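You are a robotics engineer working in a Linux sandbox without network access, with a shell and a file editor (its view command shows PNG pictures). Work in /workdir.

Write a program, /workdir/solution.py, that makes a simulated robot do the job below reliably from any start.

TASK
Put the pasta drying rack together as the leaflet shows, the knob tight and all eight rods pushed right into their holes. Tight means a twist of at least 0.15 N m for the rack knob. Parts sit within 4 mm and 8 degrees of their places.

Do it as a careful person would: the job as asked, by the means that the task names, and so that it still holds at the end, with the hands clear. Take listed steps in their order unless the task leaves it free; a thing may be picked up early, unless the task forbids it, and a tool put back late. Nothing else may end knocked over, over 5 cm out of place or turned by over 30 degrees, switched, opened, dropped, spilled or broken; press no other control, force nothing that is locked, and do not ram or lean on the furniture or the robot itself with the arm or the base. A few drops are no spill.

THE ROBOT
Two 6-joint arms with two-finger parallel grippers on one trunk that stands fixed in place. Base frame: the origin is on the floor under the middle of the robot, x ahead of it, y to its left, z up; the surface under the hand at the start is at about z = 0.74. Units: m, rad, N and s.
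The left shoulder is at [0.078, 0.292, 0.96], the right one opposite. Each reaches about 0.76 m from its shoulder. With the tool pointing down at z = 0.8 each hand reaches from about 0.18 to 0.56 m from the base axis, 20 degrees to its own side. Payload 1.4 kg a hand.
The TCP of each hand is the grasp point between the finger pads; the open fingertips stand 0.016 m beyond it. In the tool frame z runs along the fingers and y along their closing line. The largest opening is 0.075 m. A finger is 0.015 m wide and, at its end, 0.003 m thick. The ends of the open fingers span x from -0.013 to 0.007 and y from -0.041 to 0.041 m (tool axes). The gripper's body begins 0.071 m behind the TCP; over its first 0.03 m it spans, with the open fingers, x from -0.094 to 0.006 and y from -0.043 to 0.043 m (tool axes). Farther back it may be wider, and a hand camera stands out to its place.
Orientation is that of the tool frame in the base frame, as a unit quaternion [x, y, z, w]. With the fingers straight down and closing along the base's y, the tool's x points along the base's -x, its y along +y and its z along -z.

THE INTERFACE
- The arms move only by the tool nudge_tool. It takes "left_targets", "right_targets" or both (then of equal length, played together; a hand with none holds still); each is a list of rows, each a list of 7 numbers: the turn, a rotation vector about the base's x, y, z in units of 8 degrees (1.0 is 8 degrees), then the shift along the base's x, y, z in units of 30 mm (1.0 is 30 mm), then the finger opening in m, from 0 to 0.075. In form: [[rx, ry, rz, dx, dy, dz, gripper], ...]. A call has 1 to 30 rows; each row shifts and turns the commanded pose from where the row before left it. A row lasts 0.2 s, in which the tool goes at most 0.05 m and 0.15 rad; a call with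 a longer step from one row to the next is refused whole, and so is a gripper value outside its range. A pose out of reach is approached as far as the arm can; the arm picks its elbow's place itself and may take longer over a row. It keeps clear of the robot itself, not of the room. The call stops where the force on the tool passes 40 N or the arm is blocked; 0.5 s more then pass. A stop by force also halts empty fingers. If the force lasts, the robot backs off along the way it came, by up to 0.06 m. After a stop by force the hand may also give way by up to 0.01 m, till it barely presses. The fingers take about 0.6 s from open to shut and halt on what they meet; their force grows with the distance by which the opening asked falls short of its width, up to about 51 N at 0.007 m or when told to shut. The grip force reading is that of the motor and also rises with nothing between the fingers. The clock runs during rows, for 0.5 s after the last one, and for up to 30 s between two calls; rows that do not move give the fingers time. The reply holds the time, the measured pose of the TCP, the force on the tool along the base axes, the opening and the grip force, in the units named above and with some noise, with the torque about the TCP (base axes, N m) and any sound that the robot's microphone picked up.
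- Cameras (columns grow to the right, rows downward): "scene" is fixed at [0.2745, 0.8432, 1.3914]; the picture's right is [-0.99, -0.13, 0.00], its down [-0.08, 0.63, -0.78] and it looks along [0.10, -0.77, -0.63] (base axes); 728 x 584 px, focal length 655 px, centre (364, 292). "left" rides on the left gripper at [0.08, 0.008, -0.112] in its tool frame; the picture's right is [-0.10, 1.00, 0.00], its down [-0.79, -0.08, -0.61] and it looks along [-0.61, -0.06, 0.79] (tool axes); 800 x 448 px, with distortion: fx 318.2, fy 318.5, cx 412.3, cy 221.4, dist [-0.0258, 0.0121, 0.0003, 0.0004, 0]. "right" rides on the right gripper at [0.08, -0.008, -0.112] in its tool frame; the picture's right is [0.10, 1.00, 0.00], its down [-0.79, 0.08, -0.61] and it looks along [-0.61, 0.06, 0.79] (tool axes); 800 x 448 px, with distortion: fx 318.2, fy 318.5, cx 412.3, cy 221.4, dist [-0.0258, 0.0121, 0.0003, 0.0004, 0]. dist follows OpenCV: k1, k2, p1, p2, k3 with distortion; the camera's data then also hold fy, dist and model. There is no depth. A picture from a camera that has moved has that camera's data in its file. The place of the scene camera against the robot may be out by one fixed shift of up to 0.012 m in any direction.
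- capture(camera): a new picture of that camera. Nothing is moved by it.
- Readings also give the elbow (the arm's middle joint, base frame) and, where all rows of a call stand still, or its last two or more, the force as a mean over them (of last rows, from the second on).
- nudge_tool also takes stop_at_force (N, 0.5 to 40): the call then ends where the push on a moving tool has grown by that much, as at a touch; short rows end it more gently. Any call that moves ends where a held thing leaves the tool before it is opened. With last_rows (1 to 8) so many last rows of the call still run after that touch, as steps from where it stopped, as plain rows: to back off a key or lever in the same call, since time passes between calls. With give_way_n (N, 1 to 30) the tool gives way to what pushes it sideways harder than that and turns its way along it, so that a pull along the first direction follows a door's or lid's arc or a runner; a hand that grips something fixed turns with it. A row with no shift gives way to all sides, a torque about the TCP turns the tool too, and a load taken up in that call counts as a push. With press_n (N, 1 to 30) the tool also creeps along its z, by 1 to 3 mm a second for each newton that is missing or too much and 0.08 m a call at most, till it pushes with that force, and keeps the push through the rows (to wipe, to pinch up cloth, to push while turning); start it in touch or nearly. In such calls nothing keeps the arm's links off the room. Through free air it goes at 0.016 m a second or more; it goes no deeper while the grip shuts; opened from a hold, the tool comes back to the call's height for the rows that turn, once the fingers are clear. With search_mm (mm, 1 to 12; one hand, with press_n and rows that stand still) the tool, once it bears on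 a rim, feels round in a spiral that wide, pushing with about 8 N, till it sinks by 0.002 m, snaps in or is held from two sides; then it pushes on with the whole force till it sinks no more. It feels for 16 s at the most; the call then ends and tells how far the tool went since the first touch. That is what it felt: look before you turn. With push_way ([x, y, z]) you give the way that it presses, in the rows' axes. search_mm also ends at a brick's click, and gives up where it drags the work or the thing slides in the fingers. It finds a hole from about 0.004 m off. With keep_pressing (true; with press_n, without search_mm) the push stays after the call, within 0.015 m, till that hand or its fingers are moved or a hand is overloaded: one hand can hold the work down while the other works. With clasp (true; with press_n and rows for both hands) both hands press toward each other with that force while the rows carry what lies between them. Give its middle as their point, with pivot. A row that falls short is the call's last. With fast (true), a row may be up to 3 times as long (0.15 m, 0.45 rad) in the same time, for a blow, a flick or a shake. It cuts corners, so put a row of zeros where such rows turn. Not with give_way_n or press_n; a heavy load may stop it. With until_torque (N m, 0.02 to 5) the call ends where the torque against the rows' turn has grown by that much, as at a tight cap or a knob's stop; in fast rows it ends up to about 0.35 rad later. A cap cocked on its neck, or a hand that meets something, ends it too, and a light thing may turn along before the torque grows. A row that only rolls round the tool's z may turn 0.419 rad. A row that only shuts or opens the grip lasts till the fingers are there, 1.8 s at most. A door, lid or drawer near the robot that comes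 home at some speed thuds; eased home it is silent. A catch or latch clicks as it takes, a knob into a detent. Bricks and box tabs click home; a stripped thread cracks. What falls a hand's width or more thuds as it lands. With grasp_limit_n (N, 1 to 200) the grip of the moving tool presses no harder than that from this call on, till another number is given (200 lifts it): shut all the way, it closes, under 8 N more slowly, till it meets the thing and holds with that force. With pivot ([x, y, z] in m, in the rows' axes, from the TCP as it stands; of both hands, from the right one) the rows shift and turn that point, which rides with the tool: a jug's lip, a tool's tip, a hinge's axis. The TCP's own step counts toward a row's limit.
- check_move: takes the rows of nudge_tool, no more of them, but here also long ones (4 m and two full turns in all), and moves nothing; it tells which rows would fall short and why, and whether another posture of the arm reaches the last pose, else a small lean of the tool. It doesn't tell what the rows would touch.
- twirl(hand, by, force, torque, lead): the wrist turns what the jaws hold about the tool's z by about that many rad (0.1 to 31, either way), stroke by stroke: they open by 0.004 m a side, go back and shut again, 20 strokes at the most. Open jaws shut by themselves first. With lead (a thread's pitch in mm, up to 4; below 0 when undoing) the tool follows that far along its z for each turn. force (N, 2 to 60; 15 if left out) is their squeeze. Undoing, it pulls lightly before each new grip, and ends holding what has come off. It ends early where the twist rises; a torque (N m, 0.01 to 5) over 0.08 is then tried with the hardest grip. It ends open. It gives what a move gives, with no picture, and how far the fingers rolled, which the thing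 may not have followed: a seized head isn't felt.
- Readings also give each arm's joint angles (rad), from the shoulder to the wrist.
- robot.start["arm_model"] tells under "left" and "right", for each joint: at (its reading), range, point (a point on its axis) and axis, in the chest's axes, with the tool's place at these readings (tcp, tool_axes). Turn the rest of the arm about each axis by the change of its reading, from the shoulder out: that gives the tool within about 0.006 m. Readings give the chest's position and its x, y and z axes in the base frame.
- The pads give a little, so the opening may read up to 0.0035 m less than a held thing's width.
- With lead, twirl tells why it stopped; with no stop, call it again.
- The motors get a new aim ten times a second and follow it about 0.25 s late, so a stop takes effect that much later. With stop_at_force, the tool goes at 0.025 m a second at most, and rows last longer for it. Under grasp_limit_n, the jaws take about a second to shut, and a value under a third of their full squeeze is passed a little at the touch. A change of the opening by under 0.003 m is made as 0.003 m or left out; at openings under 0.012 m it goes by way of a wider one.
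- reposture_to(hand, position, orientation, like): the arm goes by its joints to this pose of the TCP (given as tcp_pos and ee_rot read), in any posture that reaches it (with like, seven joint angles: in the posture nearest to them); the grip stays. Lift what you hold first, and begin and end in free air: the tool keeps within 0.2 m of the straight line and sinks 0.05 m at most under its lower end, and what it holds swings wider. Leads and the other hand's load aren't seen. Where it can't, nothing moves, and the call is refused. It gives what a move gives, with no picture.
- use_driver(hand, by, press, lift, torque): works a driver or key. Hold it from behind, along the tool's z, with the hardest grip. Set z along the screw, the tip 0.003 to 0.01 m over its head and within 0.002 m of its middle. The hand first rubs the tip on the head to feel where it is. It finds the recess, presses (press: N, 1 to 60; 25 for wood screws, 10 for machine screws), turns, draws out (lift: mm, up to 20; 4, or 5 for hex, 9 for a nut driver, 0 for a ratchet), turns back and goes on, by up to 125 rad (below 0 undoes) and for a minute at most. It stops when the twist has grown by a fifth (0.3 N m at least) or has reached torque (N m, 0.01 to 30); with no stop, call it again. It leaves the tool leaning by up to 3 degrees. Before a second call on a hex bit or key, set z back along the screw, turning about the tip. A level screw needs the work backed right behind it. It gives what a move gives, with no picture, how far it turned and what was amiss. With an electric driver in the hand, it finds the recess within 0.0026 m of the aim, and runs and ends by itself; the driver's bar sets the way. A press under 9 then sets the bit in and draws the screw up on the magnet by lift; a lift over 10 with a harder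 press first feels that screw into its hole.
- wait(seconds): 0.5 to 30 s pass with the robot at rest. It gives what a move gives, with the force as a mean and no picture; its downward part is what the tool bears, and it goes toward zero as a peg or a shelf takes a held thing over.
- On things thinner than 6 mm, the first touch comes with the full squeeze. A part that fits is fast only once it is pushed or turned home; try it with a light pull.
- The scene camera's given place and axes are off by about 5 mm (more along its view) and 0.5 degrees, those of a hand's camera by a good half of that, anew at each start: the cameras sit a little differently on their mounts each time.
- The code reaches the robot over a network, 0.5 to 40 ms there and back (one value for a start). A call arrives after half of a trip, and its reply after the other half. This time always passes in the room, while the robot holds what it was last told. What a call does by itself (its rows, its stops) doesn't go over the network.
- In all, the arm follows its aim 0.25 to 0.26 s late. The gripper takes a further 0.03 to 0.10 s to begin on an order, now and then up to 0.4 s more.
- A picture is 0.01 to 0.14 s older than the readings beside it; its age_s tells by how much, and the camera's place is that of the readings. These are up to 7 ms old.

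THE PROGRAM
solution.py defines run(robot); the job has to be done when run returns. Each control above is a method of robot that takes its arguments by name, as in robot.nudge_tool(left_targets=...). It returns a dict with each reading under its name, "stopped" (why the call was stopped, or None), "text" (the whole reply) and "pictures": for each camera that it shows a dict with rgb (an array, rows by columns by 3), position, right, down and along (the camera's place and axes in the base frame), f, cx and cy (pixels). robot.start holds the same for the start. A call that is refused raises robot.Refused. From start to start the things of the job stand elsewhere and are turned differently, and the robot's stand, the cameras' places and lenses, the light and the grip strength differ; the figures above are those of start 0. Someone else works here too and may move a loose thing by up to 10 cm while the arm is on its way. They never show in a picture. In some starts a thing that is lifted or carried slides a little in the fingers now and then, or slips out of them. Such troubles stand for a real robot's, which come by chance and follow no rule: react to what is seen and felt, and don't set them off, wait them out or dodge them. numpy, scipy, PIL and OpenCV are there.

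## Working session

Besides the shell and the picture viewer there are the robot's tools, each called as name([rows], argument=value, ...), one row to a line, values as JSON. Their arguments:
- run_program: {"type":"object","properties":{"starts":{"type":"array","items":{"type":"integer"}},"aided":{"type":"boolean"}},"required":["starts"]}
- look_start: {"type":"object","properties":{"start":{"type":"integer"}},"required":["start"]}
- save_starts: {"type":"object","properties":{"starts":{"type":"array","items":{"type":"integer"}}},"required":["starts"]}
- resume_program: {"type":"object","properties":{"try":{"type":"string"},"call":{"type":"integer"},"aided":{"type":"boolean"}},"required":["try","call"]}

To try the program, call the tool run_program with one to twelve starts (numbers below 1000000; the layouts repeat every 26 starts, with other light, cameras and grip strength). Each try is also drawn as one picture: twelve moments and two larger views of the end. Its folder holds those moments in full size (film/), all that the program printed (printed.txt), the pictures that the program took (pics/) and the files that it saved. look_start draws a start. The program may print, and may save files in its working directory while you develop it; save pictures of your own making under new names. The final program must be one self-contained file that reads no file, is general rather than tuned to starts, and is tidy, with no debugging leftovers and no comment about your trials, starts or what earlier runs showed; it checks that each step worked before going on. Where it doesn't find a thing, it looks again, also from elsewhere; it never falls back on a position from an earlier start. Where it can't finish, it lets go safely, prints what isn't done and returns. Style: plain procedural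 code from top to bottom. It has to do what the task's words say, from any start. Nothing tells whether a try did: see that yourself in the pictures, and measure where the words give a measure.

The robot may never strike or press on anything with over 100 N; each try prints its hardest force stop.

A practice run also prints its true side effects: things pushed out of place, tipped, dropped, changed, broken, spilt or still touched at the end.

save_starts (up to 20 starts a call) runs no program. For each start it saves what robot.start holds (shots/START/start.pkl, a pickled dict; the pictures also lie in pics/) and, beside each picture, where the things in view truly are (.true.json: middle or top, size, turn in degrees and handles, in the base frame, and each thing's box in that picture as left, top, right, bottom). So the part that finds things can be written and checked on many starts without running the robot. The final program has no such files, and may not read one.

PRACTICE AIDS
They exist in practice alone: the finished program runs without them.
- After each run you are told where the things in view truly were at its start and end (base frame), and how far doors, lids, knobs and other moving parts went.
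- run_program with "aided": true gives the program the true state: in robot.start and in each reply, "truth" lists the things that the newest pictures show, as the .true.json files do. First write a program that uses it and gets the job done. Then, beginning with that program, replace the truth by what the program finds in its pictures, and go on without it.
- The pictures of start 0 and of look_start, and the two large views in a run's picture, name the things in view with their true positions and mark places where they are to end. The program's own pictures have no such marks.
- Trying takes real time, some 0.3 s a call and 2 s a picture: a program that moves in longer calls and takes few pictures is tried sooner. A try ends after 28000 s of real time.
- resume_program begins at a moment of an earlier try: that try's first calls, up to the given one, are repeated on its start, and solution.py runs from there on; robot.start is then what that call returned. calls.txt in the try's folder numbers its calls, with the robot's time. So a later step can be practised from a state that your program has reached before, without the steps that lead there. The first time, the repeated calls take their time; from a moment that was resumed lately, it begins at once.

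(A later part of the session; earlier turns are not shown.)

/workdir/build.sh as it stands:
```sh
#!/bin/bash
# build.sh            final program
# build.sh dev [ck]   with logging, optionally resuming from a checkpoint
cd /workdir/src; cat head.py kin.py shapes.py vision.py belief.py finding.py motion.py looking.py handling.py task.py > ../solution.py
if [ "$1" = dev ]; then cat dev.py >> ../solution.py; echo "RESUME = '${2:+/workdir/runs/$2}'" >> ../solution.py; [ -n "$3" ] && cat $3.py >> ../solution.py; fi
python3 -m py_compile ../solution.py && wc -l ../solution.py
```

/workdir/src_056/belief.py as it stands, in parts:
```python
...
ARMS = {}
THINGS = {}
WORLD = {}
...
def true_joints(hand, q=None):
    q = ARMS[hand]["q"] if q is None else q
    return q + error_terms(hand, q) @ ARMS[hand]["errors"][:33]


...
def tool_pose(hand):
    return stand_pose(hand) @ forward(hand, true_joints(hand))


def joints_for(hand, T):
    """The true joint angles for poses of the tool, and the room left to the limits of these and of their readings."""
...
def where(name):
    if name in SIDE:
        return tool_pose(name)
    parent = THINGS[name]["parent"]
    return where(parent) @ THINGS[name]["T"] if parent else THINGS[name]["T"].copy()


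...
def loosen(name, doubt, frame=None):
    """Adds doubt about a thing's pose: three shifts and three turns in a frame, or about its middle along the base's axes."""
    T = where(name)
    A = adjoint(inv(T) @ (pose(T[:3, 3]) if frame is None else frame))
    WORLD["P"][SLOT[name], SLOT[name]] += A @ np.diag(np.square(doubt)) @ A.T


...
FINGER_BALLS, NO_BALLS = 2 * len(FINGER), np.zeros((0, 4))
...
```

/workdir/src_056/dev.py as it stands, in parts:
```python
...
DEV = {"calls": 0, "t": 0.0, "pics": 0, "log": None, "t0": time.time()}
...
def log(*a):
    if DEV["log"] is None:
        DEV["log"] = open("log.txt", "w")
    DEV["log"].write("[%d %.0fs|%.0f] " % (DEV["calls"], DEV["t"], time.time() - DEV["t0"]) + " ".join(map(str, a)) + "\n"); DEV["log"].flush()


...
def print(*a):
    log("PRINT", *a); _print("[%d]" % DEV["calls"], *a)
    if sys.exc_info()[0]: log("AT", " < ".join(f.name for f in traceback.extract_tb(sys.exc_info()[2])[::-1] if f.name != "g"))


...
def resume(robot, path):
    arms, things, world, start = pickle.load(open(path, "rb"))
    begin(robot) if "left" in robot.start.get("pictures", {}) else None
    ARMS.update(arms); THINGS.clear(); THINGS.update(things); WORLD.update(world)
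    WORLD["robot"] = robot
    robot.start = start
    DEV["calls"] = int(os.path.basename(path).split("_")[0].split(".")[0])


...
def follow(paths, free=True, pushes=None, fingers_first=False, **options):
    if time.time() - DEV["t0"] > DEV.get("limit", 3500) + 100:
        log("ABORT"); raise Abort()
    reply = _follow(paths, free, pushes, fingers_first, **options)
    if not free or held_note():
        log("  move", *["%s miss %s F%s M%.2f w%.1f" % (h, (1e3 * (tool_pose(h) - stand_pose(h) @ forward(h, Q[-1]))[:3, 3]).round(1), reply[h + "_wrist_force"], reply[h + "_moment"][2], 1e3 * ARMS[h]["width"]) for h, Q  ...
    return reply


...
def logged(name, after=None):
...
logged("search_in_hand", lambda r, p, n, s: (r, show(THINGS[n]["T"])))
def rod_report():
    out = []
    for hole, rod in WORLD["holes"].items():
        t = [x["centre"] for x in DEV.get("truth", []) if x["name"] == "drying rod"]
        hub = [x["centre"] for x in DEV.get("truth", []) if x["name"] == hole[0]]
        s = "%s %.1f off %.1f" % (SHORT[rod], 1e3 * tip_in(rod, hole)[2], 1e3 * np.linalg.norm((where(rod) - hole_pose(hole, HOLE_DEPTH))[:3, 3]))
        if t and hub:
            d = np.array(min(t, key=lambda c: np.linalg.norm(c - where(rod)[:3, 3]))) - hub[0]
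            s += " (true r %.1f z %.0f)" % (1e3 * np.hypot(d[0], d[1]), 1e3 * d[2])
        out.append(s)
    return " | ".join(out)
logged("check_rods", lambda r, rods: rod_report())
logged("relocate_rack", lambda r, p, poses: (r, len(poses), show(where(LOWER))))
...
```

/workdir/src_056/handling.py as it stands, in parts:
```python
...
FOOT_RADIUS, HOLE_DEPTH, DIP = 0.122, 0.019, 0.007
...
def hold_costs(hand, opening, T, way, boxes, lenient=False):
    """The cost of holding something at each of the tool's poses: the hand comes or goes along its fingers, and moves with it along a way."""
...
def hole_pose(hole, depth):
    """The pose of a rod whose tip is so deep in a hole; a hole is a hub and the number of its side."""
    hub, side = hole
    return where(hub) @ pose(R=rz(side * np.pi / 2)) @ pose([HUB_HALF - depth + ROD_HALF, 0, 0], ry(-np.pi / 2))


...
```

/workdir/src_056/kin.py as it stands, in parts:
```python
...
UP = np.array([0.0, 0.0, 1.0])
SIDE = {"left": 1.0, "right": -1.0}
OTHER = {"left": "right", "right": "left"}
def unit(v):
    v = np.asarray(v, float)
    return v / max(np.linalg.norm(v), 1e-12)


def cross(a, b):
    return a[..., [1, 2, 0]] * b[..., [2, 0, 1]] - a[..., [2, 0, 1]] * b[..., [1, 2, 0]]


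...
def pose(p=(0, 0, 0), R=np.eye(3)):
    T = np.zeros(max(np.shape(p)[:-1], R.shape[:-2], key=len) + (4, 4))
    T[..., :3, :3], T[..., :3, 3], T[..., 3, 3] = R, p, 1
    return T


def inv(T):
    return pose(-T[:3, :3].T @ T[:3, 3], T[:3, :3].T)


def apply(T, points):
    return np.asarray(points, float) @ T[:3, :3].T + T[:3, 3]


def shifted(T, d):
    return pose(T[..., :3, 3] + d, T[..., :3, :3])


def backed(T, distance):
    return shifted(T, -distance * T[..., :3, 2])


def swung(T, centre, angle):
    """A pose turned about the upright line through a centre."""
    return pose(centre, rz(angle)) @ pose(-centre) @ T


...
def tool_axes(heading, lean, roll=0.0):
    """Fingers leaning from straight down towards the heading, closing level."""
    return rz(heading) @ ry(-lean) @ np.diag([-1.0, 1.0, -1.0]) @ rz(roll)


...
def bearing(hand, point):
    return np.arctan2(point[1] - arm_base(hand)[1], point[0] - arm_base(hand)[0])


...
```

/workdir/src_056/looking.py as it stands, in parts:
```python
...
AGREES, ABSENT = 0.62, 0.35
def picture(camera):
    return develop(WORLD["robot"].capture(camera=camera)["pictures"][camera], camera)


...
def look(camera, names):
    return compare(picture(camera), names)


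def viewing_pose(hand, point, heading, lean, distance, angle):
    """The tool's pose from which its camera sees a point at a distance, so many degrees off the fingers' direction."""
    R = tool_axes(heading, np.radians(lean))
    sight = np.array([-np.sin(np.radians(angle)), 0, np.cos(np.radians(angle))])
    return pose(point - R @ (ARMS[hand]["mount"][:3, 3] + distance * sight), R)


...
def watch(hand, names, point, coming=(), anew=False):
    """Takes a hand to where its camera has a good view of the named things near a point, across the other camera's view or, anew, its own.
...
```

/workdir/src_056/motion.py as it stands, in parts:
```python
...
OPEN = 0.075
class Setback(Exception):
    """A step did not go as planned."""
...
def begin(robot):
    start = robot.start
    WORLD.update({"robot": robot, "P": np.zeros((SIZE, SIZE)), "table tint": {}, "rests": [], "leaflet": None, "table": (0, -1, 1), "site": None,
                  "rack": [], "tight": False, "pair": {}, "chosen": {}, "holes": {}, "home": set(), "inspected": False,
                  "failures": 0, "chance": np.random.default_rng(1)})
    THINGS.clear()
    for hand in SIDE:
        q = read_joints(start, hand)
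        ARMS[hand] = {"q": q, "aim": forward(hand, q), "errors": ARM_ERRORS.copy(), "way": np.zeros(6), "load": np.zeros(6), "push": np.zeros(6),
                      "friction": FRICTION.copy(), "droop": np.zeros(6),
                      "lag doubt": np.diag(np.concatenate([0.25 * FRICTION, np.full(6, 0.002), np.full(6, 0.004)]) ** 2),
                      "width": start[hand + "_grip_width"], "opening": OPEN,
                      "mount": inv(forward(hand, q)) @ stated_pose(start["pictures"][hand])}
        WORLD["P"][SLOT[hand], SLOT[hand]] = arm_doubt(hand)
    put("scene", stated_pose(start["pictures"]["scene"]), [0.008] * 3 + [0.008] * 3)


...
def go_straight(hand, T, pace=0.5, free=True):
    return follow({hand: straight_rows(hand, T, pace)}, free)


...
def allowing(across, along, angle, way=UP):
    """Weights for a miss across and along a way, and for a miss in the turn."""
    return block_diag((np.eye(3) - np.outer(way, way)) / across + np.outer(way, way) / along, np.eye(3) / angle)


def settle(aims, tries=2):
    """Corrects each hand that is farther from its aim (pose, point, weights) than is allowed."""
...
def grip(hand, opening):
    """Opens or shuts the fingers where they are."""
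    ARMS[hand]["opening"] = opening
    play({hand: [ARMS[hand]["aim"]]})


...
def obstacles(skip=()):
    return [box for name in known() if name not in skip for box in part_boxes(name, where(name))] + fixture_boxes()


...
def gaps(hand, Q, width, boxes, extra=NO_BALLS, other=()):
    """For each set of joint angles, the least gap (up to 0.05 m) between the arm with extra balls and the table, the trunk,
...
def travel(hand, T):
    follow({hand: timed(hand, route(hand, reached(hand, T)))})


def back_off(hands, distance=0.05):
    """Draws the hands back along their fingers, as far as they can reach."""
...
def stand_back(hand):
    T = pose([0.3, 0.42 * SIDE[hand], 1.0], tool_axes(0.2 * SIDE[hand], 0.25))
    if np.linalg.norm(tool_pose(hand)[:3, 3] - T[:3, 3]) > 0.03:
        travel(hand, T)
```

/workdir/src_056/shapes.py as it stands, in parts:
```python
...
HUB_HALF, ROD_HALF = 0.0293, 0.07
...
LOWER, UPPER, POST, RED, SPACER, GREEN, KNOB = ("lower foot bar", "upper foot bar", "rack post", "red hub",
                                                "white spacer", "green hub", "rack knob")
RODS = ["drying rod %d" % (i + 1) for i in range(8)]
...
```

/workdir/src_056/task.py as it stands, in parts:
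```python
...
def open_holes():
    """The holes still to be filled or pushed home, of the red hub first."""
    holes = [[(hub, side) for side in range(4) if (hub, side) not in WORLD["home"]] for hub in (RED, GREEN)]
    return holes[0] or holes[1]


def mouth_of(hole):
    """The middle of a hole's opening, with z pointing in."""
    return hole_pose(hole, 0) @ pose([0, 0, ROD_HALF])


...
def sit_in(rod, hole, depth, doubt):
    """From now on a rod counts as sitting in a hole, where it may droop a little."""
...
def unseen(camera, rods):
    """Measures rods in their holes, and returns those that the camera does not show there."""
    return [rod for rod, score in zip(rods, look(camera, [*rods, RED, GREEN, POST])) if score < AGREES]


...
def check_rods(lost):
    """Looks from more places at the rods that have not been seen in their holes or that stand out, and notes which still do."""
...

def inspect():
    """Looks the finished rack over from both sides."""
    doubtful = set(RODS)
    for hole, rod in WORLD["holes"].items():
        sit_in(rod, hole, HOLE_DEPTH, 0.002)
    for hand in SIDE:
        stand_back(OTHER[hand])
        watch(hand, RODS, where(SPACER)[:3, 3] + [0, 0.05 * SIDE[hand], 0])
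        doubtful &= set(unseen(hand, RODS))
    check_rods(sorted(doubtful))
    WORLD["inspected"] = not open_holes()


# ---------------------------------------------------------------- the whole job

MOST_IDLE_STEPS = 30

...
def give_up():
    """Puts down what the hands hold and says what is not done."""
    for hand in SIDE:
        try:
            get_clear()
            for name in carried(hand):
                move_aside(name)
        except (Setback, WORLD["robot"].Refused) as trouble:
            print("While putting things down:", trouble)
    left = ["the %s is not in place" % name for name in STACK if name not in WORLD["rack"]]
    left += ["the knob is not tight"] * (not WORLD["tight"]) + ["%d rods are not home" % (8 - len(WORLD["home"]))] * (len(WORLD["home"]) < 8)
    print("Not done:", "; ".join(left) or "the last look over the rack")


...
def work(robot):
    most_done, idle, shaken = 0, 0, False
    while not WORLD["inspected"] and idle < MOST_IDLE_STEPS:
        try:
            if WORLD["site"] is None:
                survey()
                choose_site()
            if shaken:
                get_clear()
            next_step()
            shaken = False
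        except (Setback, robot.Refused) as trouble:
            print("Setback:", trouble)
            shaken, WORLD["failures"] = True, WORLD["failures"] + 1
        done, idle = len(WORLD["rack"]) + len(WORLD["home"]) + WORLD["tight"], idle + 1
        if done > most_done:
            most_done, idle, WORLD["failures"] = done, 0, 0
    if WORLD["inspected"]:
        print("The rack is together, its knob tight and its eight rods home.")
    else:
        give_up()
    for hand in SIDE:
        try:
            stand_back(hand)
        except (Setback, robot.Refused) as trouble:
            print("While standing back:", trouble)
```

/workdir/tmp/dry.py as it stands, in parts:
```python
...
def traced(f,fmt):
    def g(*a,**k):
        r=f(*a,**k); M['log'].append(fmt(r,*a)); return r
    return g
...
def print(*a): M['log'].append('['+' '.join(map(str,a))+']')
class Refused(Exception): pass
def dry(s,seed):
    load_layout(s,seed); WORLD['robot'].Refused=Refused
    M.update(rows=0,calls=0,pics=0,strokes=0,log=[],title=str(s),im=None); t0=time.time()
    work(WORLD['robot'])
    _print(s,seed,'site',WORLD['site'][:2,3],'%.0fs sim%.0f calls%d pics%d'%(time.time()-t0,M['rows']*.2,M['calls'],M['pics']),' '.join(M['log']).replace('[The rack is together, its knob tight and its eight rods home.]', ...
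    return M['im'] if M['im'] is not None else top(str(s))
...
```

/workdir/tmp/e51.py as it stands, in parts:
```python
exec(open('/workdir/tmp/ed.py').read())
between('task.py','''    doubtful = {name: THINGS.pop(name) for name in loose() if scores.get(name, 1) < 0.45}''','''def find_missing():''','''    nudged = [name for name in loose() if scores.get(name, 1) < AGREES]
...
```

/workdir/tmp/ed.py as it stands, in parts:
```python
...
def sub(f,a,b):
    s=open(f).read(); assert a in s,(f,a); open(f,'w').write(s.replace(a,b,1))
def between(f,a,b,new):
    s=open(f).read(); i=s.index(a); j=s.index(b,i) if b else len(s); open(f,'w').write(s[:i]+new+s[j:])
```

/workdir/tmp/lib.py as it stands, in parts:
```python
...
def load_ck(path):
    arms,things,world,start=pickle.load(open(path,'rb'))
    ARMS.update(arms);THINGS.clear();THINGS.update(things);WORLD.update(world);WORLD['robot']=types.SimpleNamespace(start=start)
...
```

```bash
cd /workdir && python3 - <<'EOF'
exec(open('/workdir/tmp/ed.py').read())
between('task.py','def inspect():','# ---------------------------------------------------------------- the whole job','''# ---------------------------------------------------------------- the last look, and setting the rods straight

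FINGERTIPS = np.vstack([np.linspace((x, 0.002 * side, 0.016), (farther, 0.0075 * side, -0.02), 72)
                        for x, farther in ((-0.005, -0.032), (0.005, 0.007)) for side in (-1, 1)])
ROD_RADIUS, NEAR_END, CROOKED = 0.005, np.array([0, 0, 0.016 - ROD_HALF]), 0.0012


def look_down(hand):
    """Takes a hand to where it sees the rods from above and from its own side of the rack."""
    point = where(SPACER)[:3, 3]
    poses = np.array([viewing_pose(hand, point, -SIDE[hand] * np.radians(heading), lean, distance, 22)
                      for heading, lean, distance in product((90, 75, 60, 45), (34, 42, 50), (0.24, 0.28))])
    Q, room = joints_for(hand, poses)
    usable = (room > 0.08) & (gaps(hand, Q, OPEN, obstacles(), NO_BALLS, [true_joints(OTHER[hand])]) > 0.025)
    ARMS[hand]["opening"] = OPEN
    travel(hand, poses[usable][0]) if usable.any() else watch(hand, RODS, point)


def off_line(hole, point):
    """The level way by which a point of a rod, in its own frame, lies beside the line of its hole."""
    T = hole_pose(hole, HOLE_DEPTH)
    return T[:3, 1] * apply(inv(T) @ where(WORLD["holes"][hole]), point)[1]


def touching_poses(point, way, turns):
    """The tool's poses in which the shut fingertips reach down behind a level rod and just touch it, and how steeply they bear down on it."""
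    points = FINGERTIPS @ turns.swapaxes(1, 2)
    heights = points[..., 2] - points[..., 2].min(1, keepdims=True) - 0.009
    bulges = np.sqrt(np.abs(ROD_RADIUS ** 2 - heights ** 2))
    first = np.arange(len(turns)), np.where(np.abs(heights) < ROD_RADIUS, points @ way + bulges, -1).argmax(1)
    return pose(point + np.outer(heights[first], UP) - np.outer(bulges[first], way) - points[first], turns), heights[first] / ROD_RADIUS


def plan_nudge(hole):
    """How a rod can be swung into line by a push near its outer end: the cost, the hand, the tool's last pose in the hub's frame, and the way back."""
    rod, off, plans = WORLD["holes"][hole], off_line(hole, NEAR_END), []
    point, back = apply(where(rod), NEAR_END) - off, off + 0.007 * unit(off)
    boxes = [(T, half + 0.008) for T, half in obstacles([rod])]
    heading, lean = np.radians(list(product(range(-75, 76, 15), range(0, 61, 6)))).T
    for hand in SIDE:
        tools, slopes = touching_poses(point, -unit(off), tool_axes(bearing(hand, point) + heading, lean))
        costs = hold_costs(hand, 0.0, shifted(tools, back), -back, boxes) + np.where(slopes < 0.65, 8 * slopes ** 2, np.inf)
        costs += WORLD["chance"].uniform(0, 0.7 * WORLD["failures"], len(costs))
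        plans.append((costs.min(), hand, inv(where(hole[0])) @ tools[costs.argmin()], back))
    return min(plans, key=lambda plan: plan[0])


def nudge_rod(hole, hand, G, back):
    """Swings a rod, which has play in its hole, into line with the shut fingertips."""
    rod = WORLD["holes"][hole]
    stand_back(OTHER[hand])
    grip(hand, 0.0)
    travel(hand, backed(shifted(where(hole[0]) @ G, back), 0.055))
    if max(look(hand, [rod, RED, GREEN, POST])) < AGREES:
        raise Setback("the rack is not where it was")
    T = where(hole[0]) @ G
    go_straight(hand, backed(shifted(T, back), 0.02))
    go_straight(hand, shifted(T, back), 0.25)
    go_straight(hand, shifted(T, 0.001 * unit(back)), 0.1)
    settle({hand: (T, 0.008 * UP, allowing(0.003, 0.0008, 0.05, unit(back)))})
    sit_in(rod, hole, HOLE_DEPTH, 0.001)
    go_straight(hand, shifted(T, back), 0.2)
    back_off([hand])


def inspect():
    """Looks the finished rack over from both sides, and sets straight the rods that point to one side."""
    doubtful = set(RODS)
    for hole, rod in WORLD["holes"].items():
        sit_in(rod, hole, HOLE_DEPTH, 0.002)
        loosen(rod, [0, 0, 0, 0.028, 0, 0], mouth_of(hole))
    for hand in SIDE:
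        stand_back(OTHER[hand])
        look_down(hand)
        doubtful &= set(unseen(hand, RODS))
    check_rods(sorted(doubtful))
    if not open_holes():
        WORLD["rounds"] += 1
        plans = {hole: plan_nudge(hole) for hole in sorted(WORLD["holes"]) if np.linalg.norm(off_line(hole, np.zeros(3))) > CROOKED}
        WORLD["inspected"] = not plans
        for hole in sorted(plans, key=lambda hole: plans[hole][1], reverse=True):
            if np.isfinite(plans[hole][0]):
                nudge_rod(hole, *plans[hole][1:])


''')
sub('task.py','MOST_IDLE_STEPS = 30','MOST_IDLE_STEPS, MOST_ROUNDS = 30, 6')
sub('task.py','while not WORLD["inspected"] and idle < MOST_IDLE_STEPS:','while not WORLD["inspected"] and idle < MOST_IDLE_STEPS and WORLD["rounds"] < MOST_ROUNDS:')
sub('task.py','or "the last look over the rack")','or "the rods have not all been seen to sit straight")')
sub('motion.py','"failures": 0, ','"rounds": 0, "failures": 0, ')
sub('dev.py','def rod_report():','''def lateral_report():
    out = []
    for hole, rod in sorted(WORLD["holes"].items()):
        H = hole_pose(hole, HOLE_DEPTH); d = apply(inv(H), where(rod)[:3, 3]); way = -H[:3, 2]
        ccw = np.sign(np.cross(way, H[:3, 1])[2])
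        s = "%s%+04.0f lat %+.1f sag %.1f out %+.1f" % (hole[0][0], np.degrees(np.arctan2(way[1], way[0])), 1e3 * d[1] * ccw, 1e3 * abs(d[0]), -1e3 * d[2])
        t = [x for x in DEV.get("truth", []) if x["name"] == "drying rod"]
        hub = [x for x in DEV.get("truth", []) if x["name"] == hole[0]]
        if t and hub:
            x = min(t, key=lambda x: np.linalg.norm(x["centre"] - where(rod)[:3, 3])); e = 1e3 * (np.array(x["centre"]) - hub[0]["centre"])
            if np.linalg.norm(x["centre"] - where(rod)[:3, 3]) < 0.03:
                s += " true %+.1f %+d r %.1f" % (81 * np.radians((np.degrees(np.arctan2(e[1], e[0])) - hub[0]["yaw"] + 45) % 90 - 45), (x["yaw"] - hub[0]["yaw"] + 45) % 90 - 45, np.hypot(e[0], e[1]))
        out.append(s)
    return "".join("\\n      ROD " + s for s in out)
def rod_report():''')
sub('dev.py','logged("check_rods", lambda r, rods: rod_report())','''logged("check_rods", lambda r, rods: lateral_report() if len(WORLD["holes"]) == 8 else rod_report())
_nudge_rod = nudge_rod
def nudge_rod(hole, hand, G, back):
    R = (where(hole[0]) @ G)[:3, :3]; way = -hole_pose(hole, 0)[:3, 2]
    log("NUDGE %s%+04.0f" % (hole[0][0], np.degrees(np.arctan2(way[1], way[0]))), hand, "push ccw %+d" % np.sign(np.cross(way, -back)[2]), "in tool", (-unit(back) @ R).round(2), "lean %.0f" % np.degrees(np.arccos(-R[2, 2])), "way %.1f" % (1e3 * np.linalg.norm(back)))
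    DEV["nudge"] = hole, hand, G, back
    _nudge_rod(hole, hand, G, back); DEV["nudge"] = None
_ask = ask
def ask(control, **k):
    r = _ask(control, **k)
    if DEV.get("nudge"):
        hole, hand, G, back = DEV["nudge"]; d = apply(tool_pose(hand), 0.008 * UP) - apply(where(hole[0]) @ G, 0.008 * UP)
        if np.linalg.norm(d) < 0.018: log("    tip short %.1f along %.1f up %.1f" % (1e3 * d @ unit(back), 1e3 * d @ hole_pose(hole, 0)[:3, 2], 1e3 * d[2]))
    return r''')
sub('dev.py','''    WORLD["robot"] = robot
''','''    WORLD["robot"] = robot; WORLD.setdefault("rounds", 0)
''')
EOF
cat > tmp/comb2.py <<'EOF'
exec(open('/workdir/tmp/lib.py').read())
for ck in sys.argv[1:]:
  for dx,dy in ((-0.06,0),(0,0),(0.05,0.03),(0.09,-0.04)):
    load_ck('/workdir/runs/'+ck); THINGS[LOWER]['T']=shifted(THINGS[LOWER]['T'],np.array([dx,dy,0]))
    for r in WORLD['rests']: pass
    WORLD['leaflet']=shifted(WORLD['leaflet'],np.array([dx,0,0]))
    print(ck,where(RED)[:3,3]); t0=time.time()
    for hole,rod in sorted(WORLD['holes'].items()):
        T=hole_pose(hole,HOLE_DEPTH); out=-T[:3,2]; az=np.arctan2(out[1],out[0])
        print(' ',hole[0][:3],'az %4.0f'%np.degrees(az),end=' | ')
        for s in (1,-1):
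            sit_in(rod,hole,HOLE_DEPTH,0.001); W=swung(where(rod),mouth_of(hole)[:3,3],0.05*s); THINGS[rod]['T']=inv(where(hole[0]))@W
            c,hand,G,back=plan_nudge(hole); R=(where(hole[0])@G)[:3,:3]
            sl=touching_poses(np.zeros(3),-unit(back),R[None])[1][0]
            print('%5s %4.1f lean %2.0f head %4.0f slope %5.2f in tool %s'%(hand,c,np.degrees(np.arccos(-R[2,2])),np.degrees(np.arctan2(-R[1,0],-R[0,0])),sl,(-unit(back)@R).round(1)),end=' | ')
        print()
    print(time.time()-t0)
EOF
OMP_NUM_THREADS=1 python3 tmp/comb2.py 049_start124/ck/580.pkl
```

```text
049_start124/ck/580.pkl [0.364 0.006 0.93 ]
  gre az   91 |  left  0.0 lean 42 head  -28 slope  0.04 in tool [-0.6  0.5  0.6] |  left  0.5 lean 36 head  -88 slope  0.17 in tool [ 0. -1. -0.] | 
  gre az -179 | right  0.0 lean 42 head   61 slope  0.04 in tool [-0.6  0.5  0.6] |  left  0.0 lean 36 head  -60 slope  0.01 in tool [-0.7 -0.5  0.5] | 
  gre az  -89 | right  0.8 lean 36 head   89 slope  0.25 in tool [ 0.  1. -0.] | right  0.0 lean 42 head   29 slope  0.04 in tool [-0.7 -0.5  0.6] | 
  gre az    1 |  left  0.1 lean 42 head  -49 slope  0.04 in tool [-0.6 -0.6  0.5] | right  0.1 lean 42 head   50 slope  0.04 in tool [-0.6  0.7  0.5] | 
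  red az   46 |  left  0.2 lean 42 head  -86 slope  0.04 in tool [-0.5  0.7  0.5] |  left  1.4 lean 18 head  -56 slope  0.38 in tool [ 0.9 -0.2 -0.3] | 
  red az  136 |  left  0.1 lean 42 head  -29 slope  0.04 in tool [-0.2  1.   0.2] |  left  0.1 lean 42 head  -59 slope  0.04 in tool [-0.2 -1.   0.2] | 
  red az -134 | right  0.1 lean 42 head   60 slope  0.04 in tool [-0.2  1.   0.2] | right  0.1 lean 42 head   30 slope  0.04 in tool [-0.2 -1.   0.2] | 
  red az  -44 | right  1.6 lean 18 head   58 slope  0.38 in tool [ 0.9  0.2 -0.3] | right  0.1 lean 36 head   73 slope  0.01 in tool [-0.7 -0.5  0.5] | 
0.4848604202270508
049_start124/ck/580.pkl [0.424 0.006 0.93 ]
  gre az   91 |  left  0.0 lean 36 head  -24 slope  0.01 in tool [-0.7  0.4  0.5] |  left  0.8 lean 36 head  -84 slope  0.25 in tool [ 0.1 -1.  -0. ] | 
  gre az -179 | right  0.1 lean 42 head   53 slope  0.04 in tool [-0.6  0.6  0.5] |  left  0.1 lean 42 head  -52 slope  0.04 in tool [-0.6 -0.6  0.5] | 
  gre az  -89 | right  0.9 lean 36 head   85 slope  0.25 in tool [ 0.1  1.  -0.1] | right  0.0 lean 36 head   25 slope  0.01 in tool [-0.7 -0.4  0.5] | 
  gre az    1 |  left  0.2 lean 60 head  -60 slope -0.07 in tool [-0.4 -0.5  0.8] | right  0.2 lean 60 head   62 slope -0.07 in tool [-0.4  0.5  0.8] | 
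  red az   46 |  left  0.3 lean 42 head  -83 slope  0.04 in tool [-0.6  0.6  0.5] |  left  2.6 lean 24 head  -53 slope  0.46 in tool [ 0.9 -0.2 -0.4] | 
  red az  136 |  left  0.1 lean 48 head  -37 slope  0.06 in tool [-0.1  1.   0.1] |  left  0.1 lean 42 head  -52 slope  0.04 in tool [-0.1 -1.   0.1] | 
  red az -134 | right  0.1 lean 48 head   53 slope  0.06 in tool [-0.1  1.   0.1] | right  0.0 lean 42 head   38 slope  0.04 in tool [-0.1 -1.   0.1] | 
  red az  -44 | right  3.0 lean 30 head   55 slope  0.58 in tool [ 0.9  0.2 -0.5] | right  0.2 lean 36 head   70 slope  0.01 in tool [-0.7 -0.4  0.5] | 
0.3289206027984619
049_start124/ck/580.pkl [0.474 0.036 0.93 ]
  gre az   91 |  left  0.1 lean 36 head  -18 slope  0.01 in tool [-0.8  0.3  0.6] |  left  1.3 lean 42 head  -78 slope  0.35 in tool [ 0.1 -1.  -0.1] | 
  gre az -179 | right  0.1 lean 42 head   50 slope  0.04 in tool [-0.6  0.7  0.5] |  left  0.1 lean 42 head  -44 slope  0.04 in tool [-0.5 -0.7  0.5] | 
  gre az  -89 | right  1.6 lean 48 head   86 slope  0.36 in tool [ 0.1  1.  -0.1] | right  0.1 lean 60 head   26 slope -0.07 in tool [-0.5 -0.4  0.8] | 
  gre az    1 |  left  0.6 lean 60 head  -70 slope -0.07 in tool [-0.5 -0.3  0.8] | right  0.5 lean 60 head   62 slope -0.07 in tool [-0.4  0.5  0.8] | 
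  red az   46 |  left  0.5 lean 60 head  -78 slope -0.07 in tool [-0.4  0.6  0.7] |  left  4.4 lean 36 head  -63 slope  0.64 in tool [ 0.8 -0.3 -0.6] | 
  red az  136 |  left  0.0 lean 42 head  -28 slope  0.04 in tool [-0.2  1.   0.2] |  left  0.1 lean 42 head  -58 slope  0.04 in tool [-0.2 -1.   0.2] | 
  red az -134 | right  0.1 lean 30 head   52 slope  0.08 in tool [-0.1  1.   0. ] | right  0.0 lean 42 head   37 slope  0.04 in tool [-0.1 -1.   0.1] | 
  red az  -44 |  left  inf lean  0 head -110 slope  0.63 in tool [-0.9 -0.4  0. ] | right  0.6 lean 60 head   85 slope -0.07 in tool [-0.4 -0.6  0.7] | 
0.26716041564941406
049_start124/ck/580.pkl [ 0.514 -0.034  0.93 ]
  gre az   91 |  left  0.1 lean 60 head  -24 slope -0.07 in tool [-0.5  0.4  0.8] |  left  2.0 lean 54 head  -84 slope  0.40 in tool [ 0.1 -1.  -0.1] | 
  gre az -179 | right  0.1 lean 42 head   39 slope  0.04 in tool [-0.5  0.8  0.4] |  left  0.1 lean 42 head  -46 slope  0.04 in tool [-0.6 -0.7  0.5] | 
  gre az  -89 | right  2.4 lean 36 head   61 slope  0.48 in tool [ 0.4  0.9 -0.3] | right  0.1 lean 60 head   16 slope -0.07 in tool [-0.5 -0.3  0.8] | 
  gre az    1 |  left  inf lean  0 head -104 slope  0.63 in tool [-1.   0.3  0. ] |  left  inf lean  0 head -104 slope  0.13 in tool [ 1.  -0.3 -0. ] | 
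  red az   46 |  left  1.6 lean 60 head  -83 slope -0.07 in tool [-0.4  0.6  0.7] |  left  inf lean  0 head  -98 slope  0.13 in tool [ 0.6 -0.8 -0. ] | 
  red az  136 |  left  0.0 lean 60 head  -34 slope  0.05 in tool [-0.1  1.   0.1] |  left  0.1 lean 30 head  -49 slope  0.08 in tool [-0.1 -1.   0. ] | 
  red az -134 | right  0.1 lean 30 head   55 slope  0.08 in tool [-0.1  1.   0.1] | right  0.0 lean 42 head   25 slope  0.04 in tool [-0.3 -0.9  0.2] | 
  red az  -44 |  left  inf lean  0 head -113 slope  0.63 in tool [-0.9 -0.4  0. ] | right  0.8 lean 60 head   77 slope -0.07 in tool [-0.4 -0.5  0.7] | 
0.2530405521392822
```

```bash
cd /workdir && python3 - <<'EOF'
s=open('tmp/dry.py').read()
if '_check_rods' not in s:
    s=s.replace("class Refused","""_check_rods=check_rods
def check_rods(lost):
    _check_rods(lost)
    if len(WORLD['holes'])==8 and WORLD['rounds']==0:
        for hole,rod in WORLD['holes'].items():
            sit_in(rod,hole,HOLE_DEPTH,0.001); THINGS[rod]['T']=inv(where(hole[0]))@swung(where(rod),mouth_of(hole)[:3,3],np.random.choice([-.05,.05]))
plan_nudge=traced(plan_nudge,lambda r,h:'n%.1f'%r[0])
nudge_rod=traced(nudge_rod,lambda r,h,hand,*a:hand[0].upper())
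class Refused""")
    open('tmp/dry.py','w').write(s)
EOF
nproc; for g in "0 1 2 3 4 5 6" "7 8 9 10 11 12 13" "14 15 16 17 18 19" "20 21 22 23 24 25"; do OMP_NUM_THREADS=1 python3 tmp/dry.py n $g 2>&1 | sed 's/calls.* T / /' | cut -c1-330 & done; wait
```

```text
2
20 None site [ 0.41 -0.  ] 23s sim618  turn45 r1l0.2 r5r0.2 = turn90 r2l0.2 r6r0.2 = turn45 r3l0.3 r7r0.3 = turn90 r4l0.3 r8r0.3 = n0.8 n0.0 n0.0 n0.2 n2.2 n0.1 n0.1 n2.2 R R R R R L L L OK
21 None site [ 0.41 -0.  ] 19s sim620  turn45 r1l0.2 r5r0.2 = turn90 r2l0.3 r6r0.2 = turn45 r3l0.6 r7r0.3 = turn90 r4l0.9 r8r0.4 = n0.0 n0.0 n0.0 n0.2 n0.1 n0.1 n2.2 n0.1 R R R R L L L L OK
22 None site [ 0.41 -0.  ] 19s sim626  turn45 r1l0.2 r5r0.2 = turn90 r2l0.2 r6r0.2 = turn45 r3l0.3 r7r0.2 = turn90 r4l0.3 r8r0.2 = n0.0 n0.0 n0.0 n0.2 n0.1 n0.1 n2.2 n0.1 R R R R L L L L OK
23 None site [ 0.44 -0.01] 18s sim628  turn45 r4l0.2 r5r0.2 = turn90 r3l0.2 r6r0.2 = turn45 r2l0.4 r7r0.3 = turn90 r1l0.4 r8r0.3 = n0.9 n0.1 n0.0 n0.3 n0.1 n0.1 n3.1 n3.3 R R R R L L L L OK
24 None site [ 0.43 -0.  ] 19s sim663  turn45 r1l0.2 r5r0.2 = turn90 r2l0.3 r6r0.2 = turn45 r3l0.4 r7r0.3 = turn90 r4l0.7 r8r0.4 = n0.0 n0.1 n0.0 n0.2 n0.1 n0.1 n0.2 n3.0 R R R L L L L L OK
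25 None site [ 0.4  -0.02] 21s sim615  turn45 r1l0.2 r5r0.2 = turn90 r2l0.2 r6r0.2 = turn45 r3l0.3 r7r0.2 = turn90 r4l0.3 r8r0.3 = n0.0 n0.1 n0.0 n0.2 n0.1 n0.1 n0.1 n2.0 R R R L L L L L OK
14 None site [ 0.43 -0.  ] 22s sim615  turn45 r2l0.2 r5r0.2 = turn90 r1l0.2 r6r0.2 = turn45 r3l0.3 r7r0.3 = turn90 r4l0.4 r8r0.3 = n0.0 n0.1 n0.9 n0.2 n0.1 n0.1 n3.0 n0.2 R R R R R L L L OK
15 None site [ 0.42 -0.  ] 21s sim655  turn45 r1l0.2 r5r0.2 = turn90 r2l0.2 r6r0.2 = turn45 r3l0.3 r7r0.3 = turn90 r4l0.3 r8r0.3 = n0.8 n0.1 n0.8 n0.2 n0.1 n0.1 n0.3 n0.3 R R R R R L L L OK
16 None site [ 0.38 -0.02] 19s sim605  turn45 r1l0.2 r5r0.2 = turn90 r2l0.2 r6r0.2 = turn45 r3l0.2 r7r0.2 = turn90 r4l0.3 r8r0.2 = n0.5 n0.0 n0.0 n0.2 n0.1 n0.1 n1.6 n2.0 R R R L L L L L OK
17 None site [ 0.41 -0.03] 18s sim628  turn45 r1l0.2 r5r0.2 = turn90 r2l0.2 r6r0.2 = turn45 r3l0.3 r7r0.3 = turn90 r4l0.4 r8r0.3 = n0.0 n0.0 n0.9 n0.2 n0.1 n0.0 n2.3 n0.2 R R R R L L L L OK
18 None site [ 0.41 -0.  ] 17s sim612  turn45 r3l0.2 r5r0.2 = turn90 r2l0.2 r6r0.2 = turn45 r4l0.3 r7r0.3 = turn90 r1l0.3 r8r0.3 = n0.0 n0.0 n0.8 n0.2 n0.1 n0.1 n0.3 n2.2 R R R L L L L L OK
19 None site [ 0.41 -0.  ] 22s sim664  turn45 r1l0.2 r5r0.2 = turn90 r2l0.2 r6r0.2 = turn45 r3l0.3 r7r0.3 = turn90 r4l0.3 r8r0.4 = n0.8 n0.0 n0.0 n0.2 n0.1 n0.1 n0.1 n2.2 R R R R L L L L OK
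0 None site [ 0.4  -0.01] 21s sim606  turn45 r1l0.2 r5r0.2 = turn90 r2l0.2 r6r0.2 = turn45 r3l0.3 r7r0.2 = turn90 r4l0.4 r8r0.3 = n0.0 n0.0 n0.8 n0.2 n0.1 n0.1 n0.1 n2.0 R R R R L L L L OK
1 None site [ 0.41 -0.  ] 19s sim621  turn45 r1l0.2 r7r0.2 = turn90 r2l0.2 r6r0.2 = turn45 r3l0.2 r5r0.3 = turn90 r4l0.2 r8r0.3 = n0.0 n0.0 n0.8 n0.2 n0.1 n0.1 n0.1 n2.2 R R R L L L L L OK
2 None site [ 0.41 -0.  ] 19s sim623  turn45 r1l0.2 r5r0.2 = turn90 r2l0.2 r6r0.2 = turn45 r3l0.2 r7r0.3 = turn90 r4l0.3 r8r0.3 = n0.0 n0.0 n0.0 n0.2 n0.1 n0.1 n0.1 n2.2 R R R R L L L L OK
3 None site [ 0.41 -0.  ] 20s sim640  turn45 r1l0.2 r5r0.2 = turn90 r2l0.2 r6r0.2 = turn45 r3l0.3 r7r0.3 = turn90 r4l0.3 r8r0.6 = n0.8 n0.0 n0.0 n0.2 n0.1 n0.1 n2.2 n0.3 R R R R L L L L OK
4 None site [ 0.43 -0.  ] 18s sim628  turn45 r1l0.2 r5r0.2 = turn90 r2l0.2 r6r0.2 = turn45 r3l0.4 r7r0.3 = turn90 r4l0.6 r8r0.3 = n0.9 n0.1 n0.0 n0.2 n0.1 n0.1 n3.0 n3.0 R R R R L L L L OK
5 None site [ 0.41 -0.  ] 19s sim641  turn45 r1l0.2 r5r0.2 = turn90 r2l0.2 r6r0.2 = turn45 r3l0.4 r7r0.3 = turn90 r4l0.7 r8r0.3 = n0.0 n0.0 n0.8 n0.2 n2.2 n0.1 n0.1 n2.2 R R R L L L L L OK
6 None site [ 0.41 -0.  ] 10s sim631  turn45 r1l0.2 r5r0.2 = turn90 r2l0.3 r6r0.2 = turn45 r3l0.4 r7r0.3 = turn90 r4l0.7 r8r0.3 = n0.0 n0.0 n0.8 n0.2 n0.1 n0.1 n0.3 n0.1 R R R R L L L L OK
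7 None site [ 0.41 -0.  ] 22s sim639  turn45 r1l0.2 r5r0.2 = turn90 r2l0.2 r6r0.2 = turn45 r3l0.3 r7r0.3 = turn90 r4l0.3 r8r0.6 = n0.8 n0.0 n0.8 n0.2 n0.1 n0.1 n2.2 n2.2 R R R R L L L L OK
8 None site [ 0.41 -0.  ] 20s sim643  turn45 r1l0.2 r5r0.2 = turn90 r2l0.2 r6r0.2 = turn45 r3l0.3 r7r0.3 = turn90 r4l0.3 r8r0.3 = n0.8 n0.0 n0.0 n0.2 n0.1 n0.1 n0.1 n2.2 R R R R L L L L OK
9 None site [ 0.42 -0.02] 21s sim638  turn45 r1l0.2 r5r0.2 = turn90 r2l0.2 r6r0.2 = turn45 r3l0.4 r7r0.2 = turn90 r4l0.7 r8r0.3 = n0.0 n0.1 n1.1 n0.3 n0.1 n0.1 n0.3 n3.0 R R R R L L L L OK
10 None site [ 0.42 -0.  ] 20s sim638  turn45 r1l0.2 r5r0.2 = turn90 r2l0.2 r6r0.2 = turn45 r3l0.4 r7r0.3 = turn90 r4l0.6 r8r0.4 = n0.0 n0.1 n0.8 n0.2 n2.8 n0.1 n0.1 n2.8 R R R R L L L L OK
11 None site [ 0.41 -0.  ] 21s sim652  turn45 r1l0.2 r5r0.2 = turn90 r2l0.2 r6r0.2 = turn45 r3l0.3 r7r0.3 = turn90 r4l0.8 r8r0.5 = n0.8 n0.0 n0.0 n0.2 n0.1 n0.1 n0.1 n0.3 R R R R L L L L OK
12 None site [0.43 0.01] 18s sim612  turn45 r2l0.2 r6r0.2 = turn90 r1l0.2 r5r0.2 = turn45 r3l0.3 r7r0.3 = turn90 r4l0.3 r8r0.3 = n0.8 n0.1 n0.9 n0.3 n0.3 n0.0 n0.1 n0.4 R R R R L L L L OK
13 None site [ 0.48 -0.  ] 9s sim648  turn45 r1l0.3 r5r0.3 = turn90 r2l0.3 r6r0.3 = turn45 r3l0.5 r7r0.5 = turn90 r4l0.8 r8r0.7 = n0.1 n0.1 n1.5 n4.0 n0.0 n0.0 n4.2 n0.4 R R R R R L L L OK
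```

```bash
cd /workdir && cat > src/x7.py <<'EOF'

_work = work
def work(robot):
    _work(robot)
    for k in range(2):
        ask("wait", seconds=20)
    WORLD["rounds"] = 0; log("AFTER WAIT")
    for hole, rod in WORLD["holes"].items():
        sit_in(rod, hole, HOLE_DEPTH, 0.002); loosen(rod, [0, 0, 0, 0.028, 0, 0], mouth_of(hole))
    for hand in SIDE:
        stand_back(OTHER[hand]); look_down(hand); unseen(hand, RODS)
    picture("scene"); log("FINAL", lateral_report())
EOF
./build.sh dev 049_start124/ck/572.pkl x7; ls runs/049_start124/ck/572.pkl; sed -n '570,576p' runs/049_start124/calls.txt
```

```text
2982 ../solution.py
runs/049_start124/ck/572.pkl
570 843.0 s nudge_tool
571 843.0 s capture
572 843.8 s capture
573 844.1 s capture
574 848.5 s nudge_tool
575 851.0 s nudge_tool
576 851.1 s capture
```

resume_program(try="049_start124", call=572, aided=true)

```text
start 124: the program ran to its end; ended at 978 s after 59 calls; force stops 0; side effects: none; picture: runs/057_start124/film.png
truly, at the start (base frame, m): lower foot bar middle [0.665, -0.015, 0.754], turned 112.0 degrees; upper foot bar middle [0.462, 0.018, 0.754], turned -27.0 degrees; rack post middle [0.478, 0.21, 0.753], turned -93.0 degrees; red hub middle [0.39, -0.151, 0.752], turned 152.0 degrees; white spacer middle [0.328, -0.239, 0.757], turned -63.0 degrees; green hub middle [0.541, -0.134, 0.752], turned 30.0 degrees; drying rod middle [0.423, 0.378, 0.759], turned -115.0 degrees; drying rod middle [0.461, 0.36, 0.759], turned -115.0 degrees; drying rod middle [0.5, 0.341, 0.759], turned -115.0 degrees; drying rod middle [0.538, 0.323, 0.759], turned -115.0 degrees; drying rod middle [0.438, -0.272, 0.759], turned -127.0 degrees; drying rod middle [0.472, -0.298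, 0.759], turned -127.0 degrees; drying rod middle [0.506, -0.324, 0.759], turned -127.0 degrees; drying rod middle [0.539, -0.349, 0.759], turned -127.0 degrees; rack knob middle [0.691, -0.218, 0.756], turned 159.0 degrees; rod rest middle [0.489, -0.311, 0.75], turned -127.0 degrees
truly, at the end (base frame, m): lower foot bar middle [0.422, 0.008, 0.754], turned -43.0 degrees; upper foot bar middle [0.423, 0.008, 0.754], turned 48.0 degrees; rack post middle [0.423, 0.008, 0.876], turned -43.0 degrees; red hub middle [0.422, 0.008, 0.93], turned -133.0 degrees; white spacer middle [0.422, 0.008, 0.959], turned 47.0 degrees; green hub middle [0.422, 0.008, 0.988], turned 92.0 degrees; drying rod middle [0.366, -0.051, 0.926], turned -133.0 degrees; drying rod middle [0.481, -0.048, 0.926], turned -44.0 degrees; drying rod middle [0.503, 0.01, 0.984], turned 1.0 degrees; drying rod middle [0.42, 0.089, 0.984], turned 91.0 degrees; drying rod middle [0.478, 0.067, 0.926], turned 46.0 degrees; drying rod middle [0.363, 0.064, 0.926], turned 136.0 degrees; drying rod middle [0.341, 0.006, 0.984], turned -179.0 degrees; drying rod middle [0.425, -0.072, 0.984], turned -88.0 degrees; rack knob middle [0.423, 0.008, 1.016], turned -120.0 degrees; rod rest middle [0.48, 0.35, 0.75], turned -115.0 degrees
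[621] The rack is together, its knob tight and its eight rods home.
```

```bash
cd /workdir; cut -c1-220 runs/057_start124/log.txt; ls runs/057_start124/ov
```

```text
[572 0s|0] STEP
[573 0s|1]   see scene LO 0.96/0.6 UP 0.95/0.6 PO 0.82/0.5 r2 0.82/0.5 r3 0.79/0.4 r4 0.77/0.5 r5 0.76/0.6 r6 0.85/0.9 r7 0.90/0.6 r8 0.89/0.4 | 
[573 0s|1]   see scene  | 
[573 0s|1] INSPECT
[576 850s|8]   see left r2 0.93/1.9 r3 0.84/0.8 r4 0.82/1.0 r5 0.80/0.7 r6 0.92/2.0 r7 0.82/1.3 r8 0.84/2.1 RE 0.90/0.2 GR 0.91/0.2 PO 0.81/0.4 KN 0.77/0.3 LO 0.97/0.9 UP 0.95/0.9 | 
[579 858s|19]   see right r1 0.82/0.5 r2 0.92/2.6 r3 0.85/2.0 r4 0.81/1.5 r6 0.90/3.1 r7 0.84/1.1 r8 0.84/0.9 RE 0.90/0.7 GR 0.86/0.6 PO 0.84/0.8 KN 0.96/0.5 UP 0.93/1.1 LO 0.92/1.1 | 
[579 858s|19]   check_rods 
      ROD g+091 lat -0.5 sag 2.3 out +0.1 true -0.8 +0 r 81.0
      ROD g-179 lat +1.2 sag 3.7 out +0.6 true +0.2 +1 r 81.1
      ROD g-089 lat -0.1 sag 3.0 out -0.1 true +0.2 +0 r 80.1
      ROD g+001 lat -0.7 sag 4.1 out +0.1 true -0.8 -1 r 81.0
      ROD r+046 lat +0.2 sag 3.9 out +0.0 true -0.7 -1 r 81.3
      ROD r+136 lat +1.2 sag 4.0 out +0.4 true +0.0 +0 r 80.7
      ROD r-134 lat -2.4 sag 3.7 out -1.0 true -2.8 -3 r 80.6
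      ROD r-044 lat -2.1 sag 3.6 out -0.1 true -2.8 -3 r 80.6
[579 858s|19] NUDGE g-179 right push ccw -1 in tool [-0.58  0.62  0.52] lean 42 way 9.3
[580 860s|20]   grip right 0.0
[582 862s|23]   see right r2 0.90/0.6 RE 0.87/0.5 GR 0.93/0.5 PO 0.82/0.6 r8 0.76/0.5 r1 0.85/1.2 KN 0.82/0.5 | 
[584 865s|26]     tip short 8.9 along -0.3 up -1.2
[585 866s|27]     tip short 2.9 along 0.4 up -1.7
[586 867s|28]     tip short -0.6 along 0.3 up -0.5
[587 868s|30]     tip short 7.8 along 0.2 up 3.0
[588 869s|32] NUDGE r-134 right push ccw +1 in tool [-0.1  -0.99  0.1 ] lean 42 way 11.7
[589 870s|32]   grip right 0.0
[591 871s|36]   see right r8 0.76/0.9 RE 0.96/0.1 PO 0.69/0.1 r2 0.75/1.1 r1 0.81/0.1 r3 0.88/0.7 | 
[593 874s|39]     tip short 10.8 along 0.1 up 0.3
[594 876s|42]     tip short 0.8 along 1.4 up -0.1
[595 877s|45]     tip short 0.4 along 0.3 up -0.5
[596 878s|47]     tip short 10.2 along 0.2 up 0.0
[597 880s|50] NUDGE r-044 right push ccw +1 in tool [-0.58 -0.63  0.52] lean 42 way 11.2
[598 880s|51]   grip right 0.0
[600 884s|56]   see right r7 0.88/1.4 RE 0.89/0.8 GR 0.96/0.7 PO 0.82/0.8 r1 0.84/0.7 r8 0.83/2.2 r6 0.86/0.8 | 
[602 888s|59]     tip short 11.5 along -0.1 up 1.0
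[603 889s|62]     tip short 0.2 along -0.4 up -0.3
[604 891s|65]     tip short 10.6 along 2.8 up -5.1
[605 892s|66] NUDGE r+136 left push ccw -1 in tool [-0.09  0.99  0.09] lean 48 way 9.1
[607 897s|69]   grip left 0.0
[609 900s|71]   see left r3 0.82/0.3 RE 0.96/0.3 PO 0.80/0.3 r2 0.85/0.2 r5 0.72/1.6 r8 0.83/1.1 | 
[611 903s|73]     tip short 10.3 along -1.1 up -0.8
[612 905s|74]     tip short 1.7 along 0.3 up -1.2
[613 906s|75]     tip short -0.7 along 0.4 up 0.3
[614 907s|76]     tip short 7.4 along -0.2 up 0.2
[615 908s|76] STEP
[616 908s|78]   see scene LO 0.97/0.1 UP 0.94/0.1 PO 0.82/0.0 RE 0.91/0.1 GR 0.93/0.1 KN 0.94/0.0 r1 0.91/0.0 r2 0.80/0.2 r3 0.81/0.8 r4 0.82/0.2 r5 0.87/0.1 r6 0.83/0.1 r7 0.90/0.5 r8 0.86/0.0 | 
[616 908s|78]   see scene  | 
[616 908s|78] INSPECT
[618 912s|81]   see left r2 0.93/1.8 r3 0.82/1.0 r4 0.81/1.0 r5 0.82/1.0 r6 0.92/1.9 r7 0.84/0.2 r8 0.73/0.8 RE 0.90/0.1 GR 0.91/0.1 PO 0.82/0.1 KN 0.82/0.1 LO 0.95/0.3 UP 0.95/0.3 | 
[621 920s|86]   see right r1 0.83/0.3 r2 0.92/2.6 r3 0.83/1.5 r4 0.83/0.9 r6 0.92/2.5 r7 0.84/0.5 r8 0.84/1.2 RE 0.90/0.3 GR 0.90/0.3 PO 0.82/0.4 KN 0.97/0.3 UP 0.90/0.6 LO 0.95/0.6 | 
[621 920s|86]   check_rods 
      ROD g+091 lat -0.6 sag 2.1 out +0.1 true -0.8 -1 r 81.0
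      ROD g-179 lat -0.1 sag 3.8 out +0.9 true -0.8 -1 r 81.0
      ROD g-089 lat -0.2 sag 2.9 out -0.0 true +0.2 +0 r 80.1
      ROD g+001 lat -0.7 sag 4.0 out +0.3 true -0.8 -1 r 81.0
      ROD r+046 lat +0.1 sag 3.9 out -0.3 true -0.7 -1 r 81.3
      ROD r+136 lat +0.0 sag 4.0 out +0.4 true -0.7 -1 r 81.3
      ROD r-134 lat -0.1 sag 3.8 out -0.1 true -0.7 +0 r 81.3
      ROD r-044 lat -0.6 sag 3.6 out -0.1 true -0.7 -1 r 81.3
[621 920s|86] PRINT The rack is together, its knob tight and its eight rods home.
[624 965s|107] AFTER WAIT
[626 969s|110]   see left r2 0.93/1.9 r3 0.83/1.2 r4 0.82/0.8 r5 0.80/1.2 r6 0.91/1.9 r7 0.84/0.4 r8 0.77/0.9 RE 0.92/0.2 GR 0.94/0.2 PO 0.80/0.2 KN 0.82/0.1 LO 0.96/0.3 UP 0.94/0.3 | 
[629 977s|116]   see right r1 0.84/0.6 r2 0.93/2.5 r3 0.84/1.5 r4 0.82/0.8 r6 0.91/2.5 r7 0.83/1.0 r8 0.83/0.9 RE 0.91/0.5 GR 0.90/0.5 PO 0.82/0.6 KN 0.97/0.5 UP 0.90/0.7 LO 0.92/0.7 | 
[630 977s|118] FINAL 
      ROD g+091 lat -0.7 sag 2.2 out +0.1 true -0.8 -1 r 81.0
      ROD g-179 lat -0.1 sag 3.7 out +0.7 true -0.8 -1 r 81.0
      ROD g-089 lat -0.3 sag 3.0 out -0.1 true +0.2 +0 r 80.1
      ROD g+001 lat -0.8 sag 4.0 out +0.4 true -0.8 -1 r 81.0
      ROD r+046 lat -0.0 sag 3.8 out -0.2 true -0.7 -1 r 81.3
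      ROD r+136 lat -0.1 sag 3.9 out +0.3 true -0.7 -1 r 81.3
      ROD r-134 lat -0.2 sag 3.8 out -0.0 true -0.7 +0 r 81.3
      ROD r-044 lat -0.7 sag 3.8 out -0.3 true -0.7 -1 r 81.3
[630 977s|118] END
573_scene.jpg
576_left.jpg
579_right.jpg
582_right.jpg
591_right.jpg
600_right.jpg
609_left.jpg
616_scene.jpg
618_left.jpg
621_right.jpg
626_left.jpg
629_right.jpg
```

```bash
cd /workdir && sed -i 's/DEV.get("limit", 3500)/DEV.get("limit", 6000)/g' src/dev.py && python3 - <<'EOF'
exec(open('/workdir/tmp/ed.py').read())
sub('task.py','np.array([0, 0, 0.016 - ROD_HALF]), 0.0012','np.array([0, 0, 0.016 - ROD_HALF]), 0.0008')
sub('task.py','''        plans = {hole: plan_nudge(hole) for hole in sorted(WORLD["holes"]) if np.linalg.norm(off_line(hole, np.zeros(3))) > CROOKED}
''','''        limit = CROOKED + 0.00015 * WORLD["rounds"]
        plans = {hole: plan_nudge(hole) for hole in sorted(WORLD["holes"]) if np.linalg.norm(off_line(hole, np.zeros(3))) > limit}
''')
EOF
./build.sh dev
```

```text
2971 ../solution.py
```

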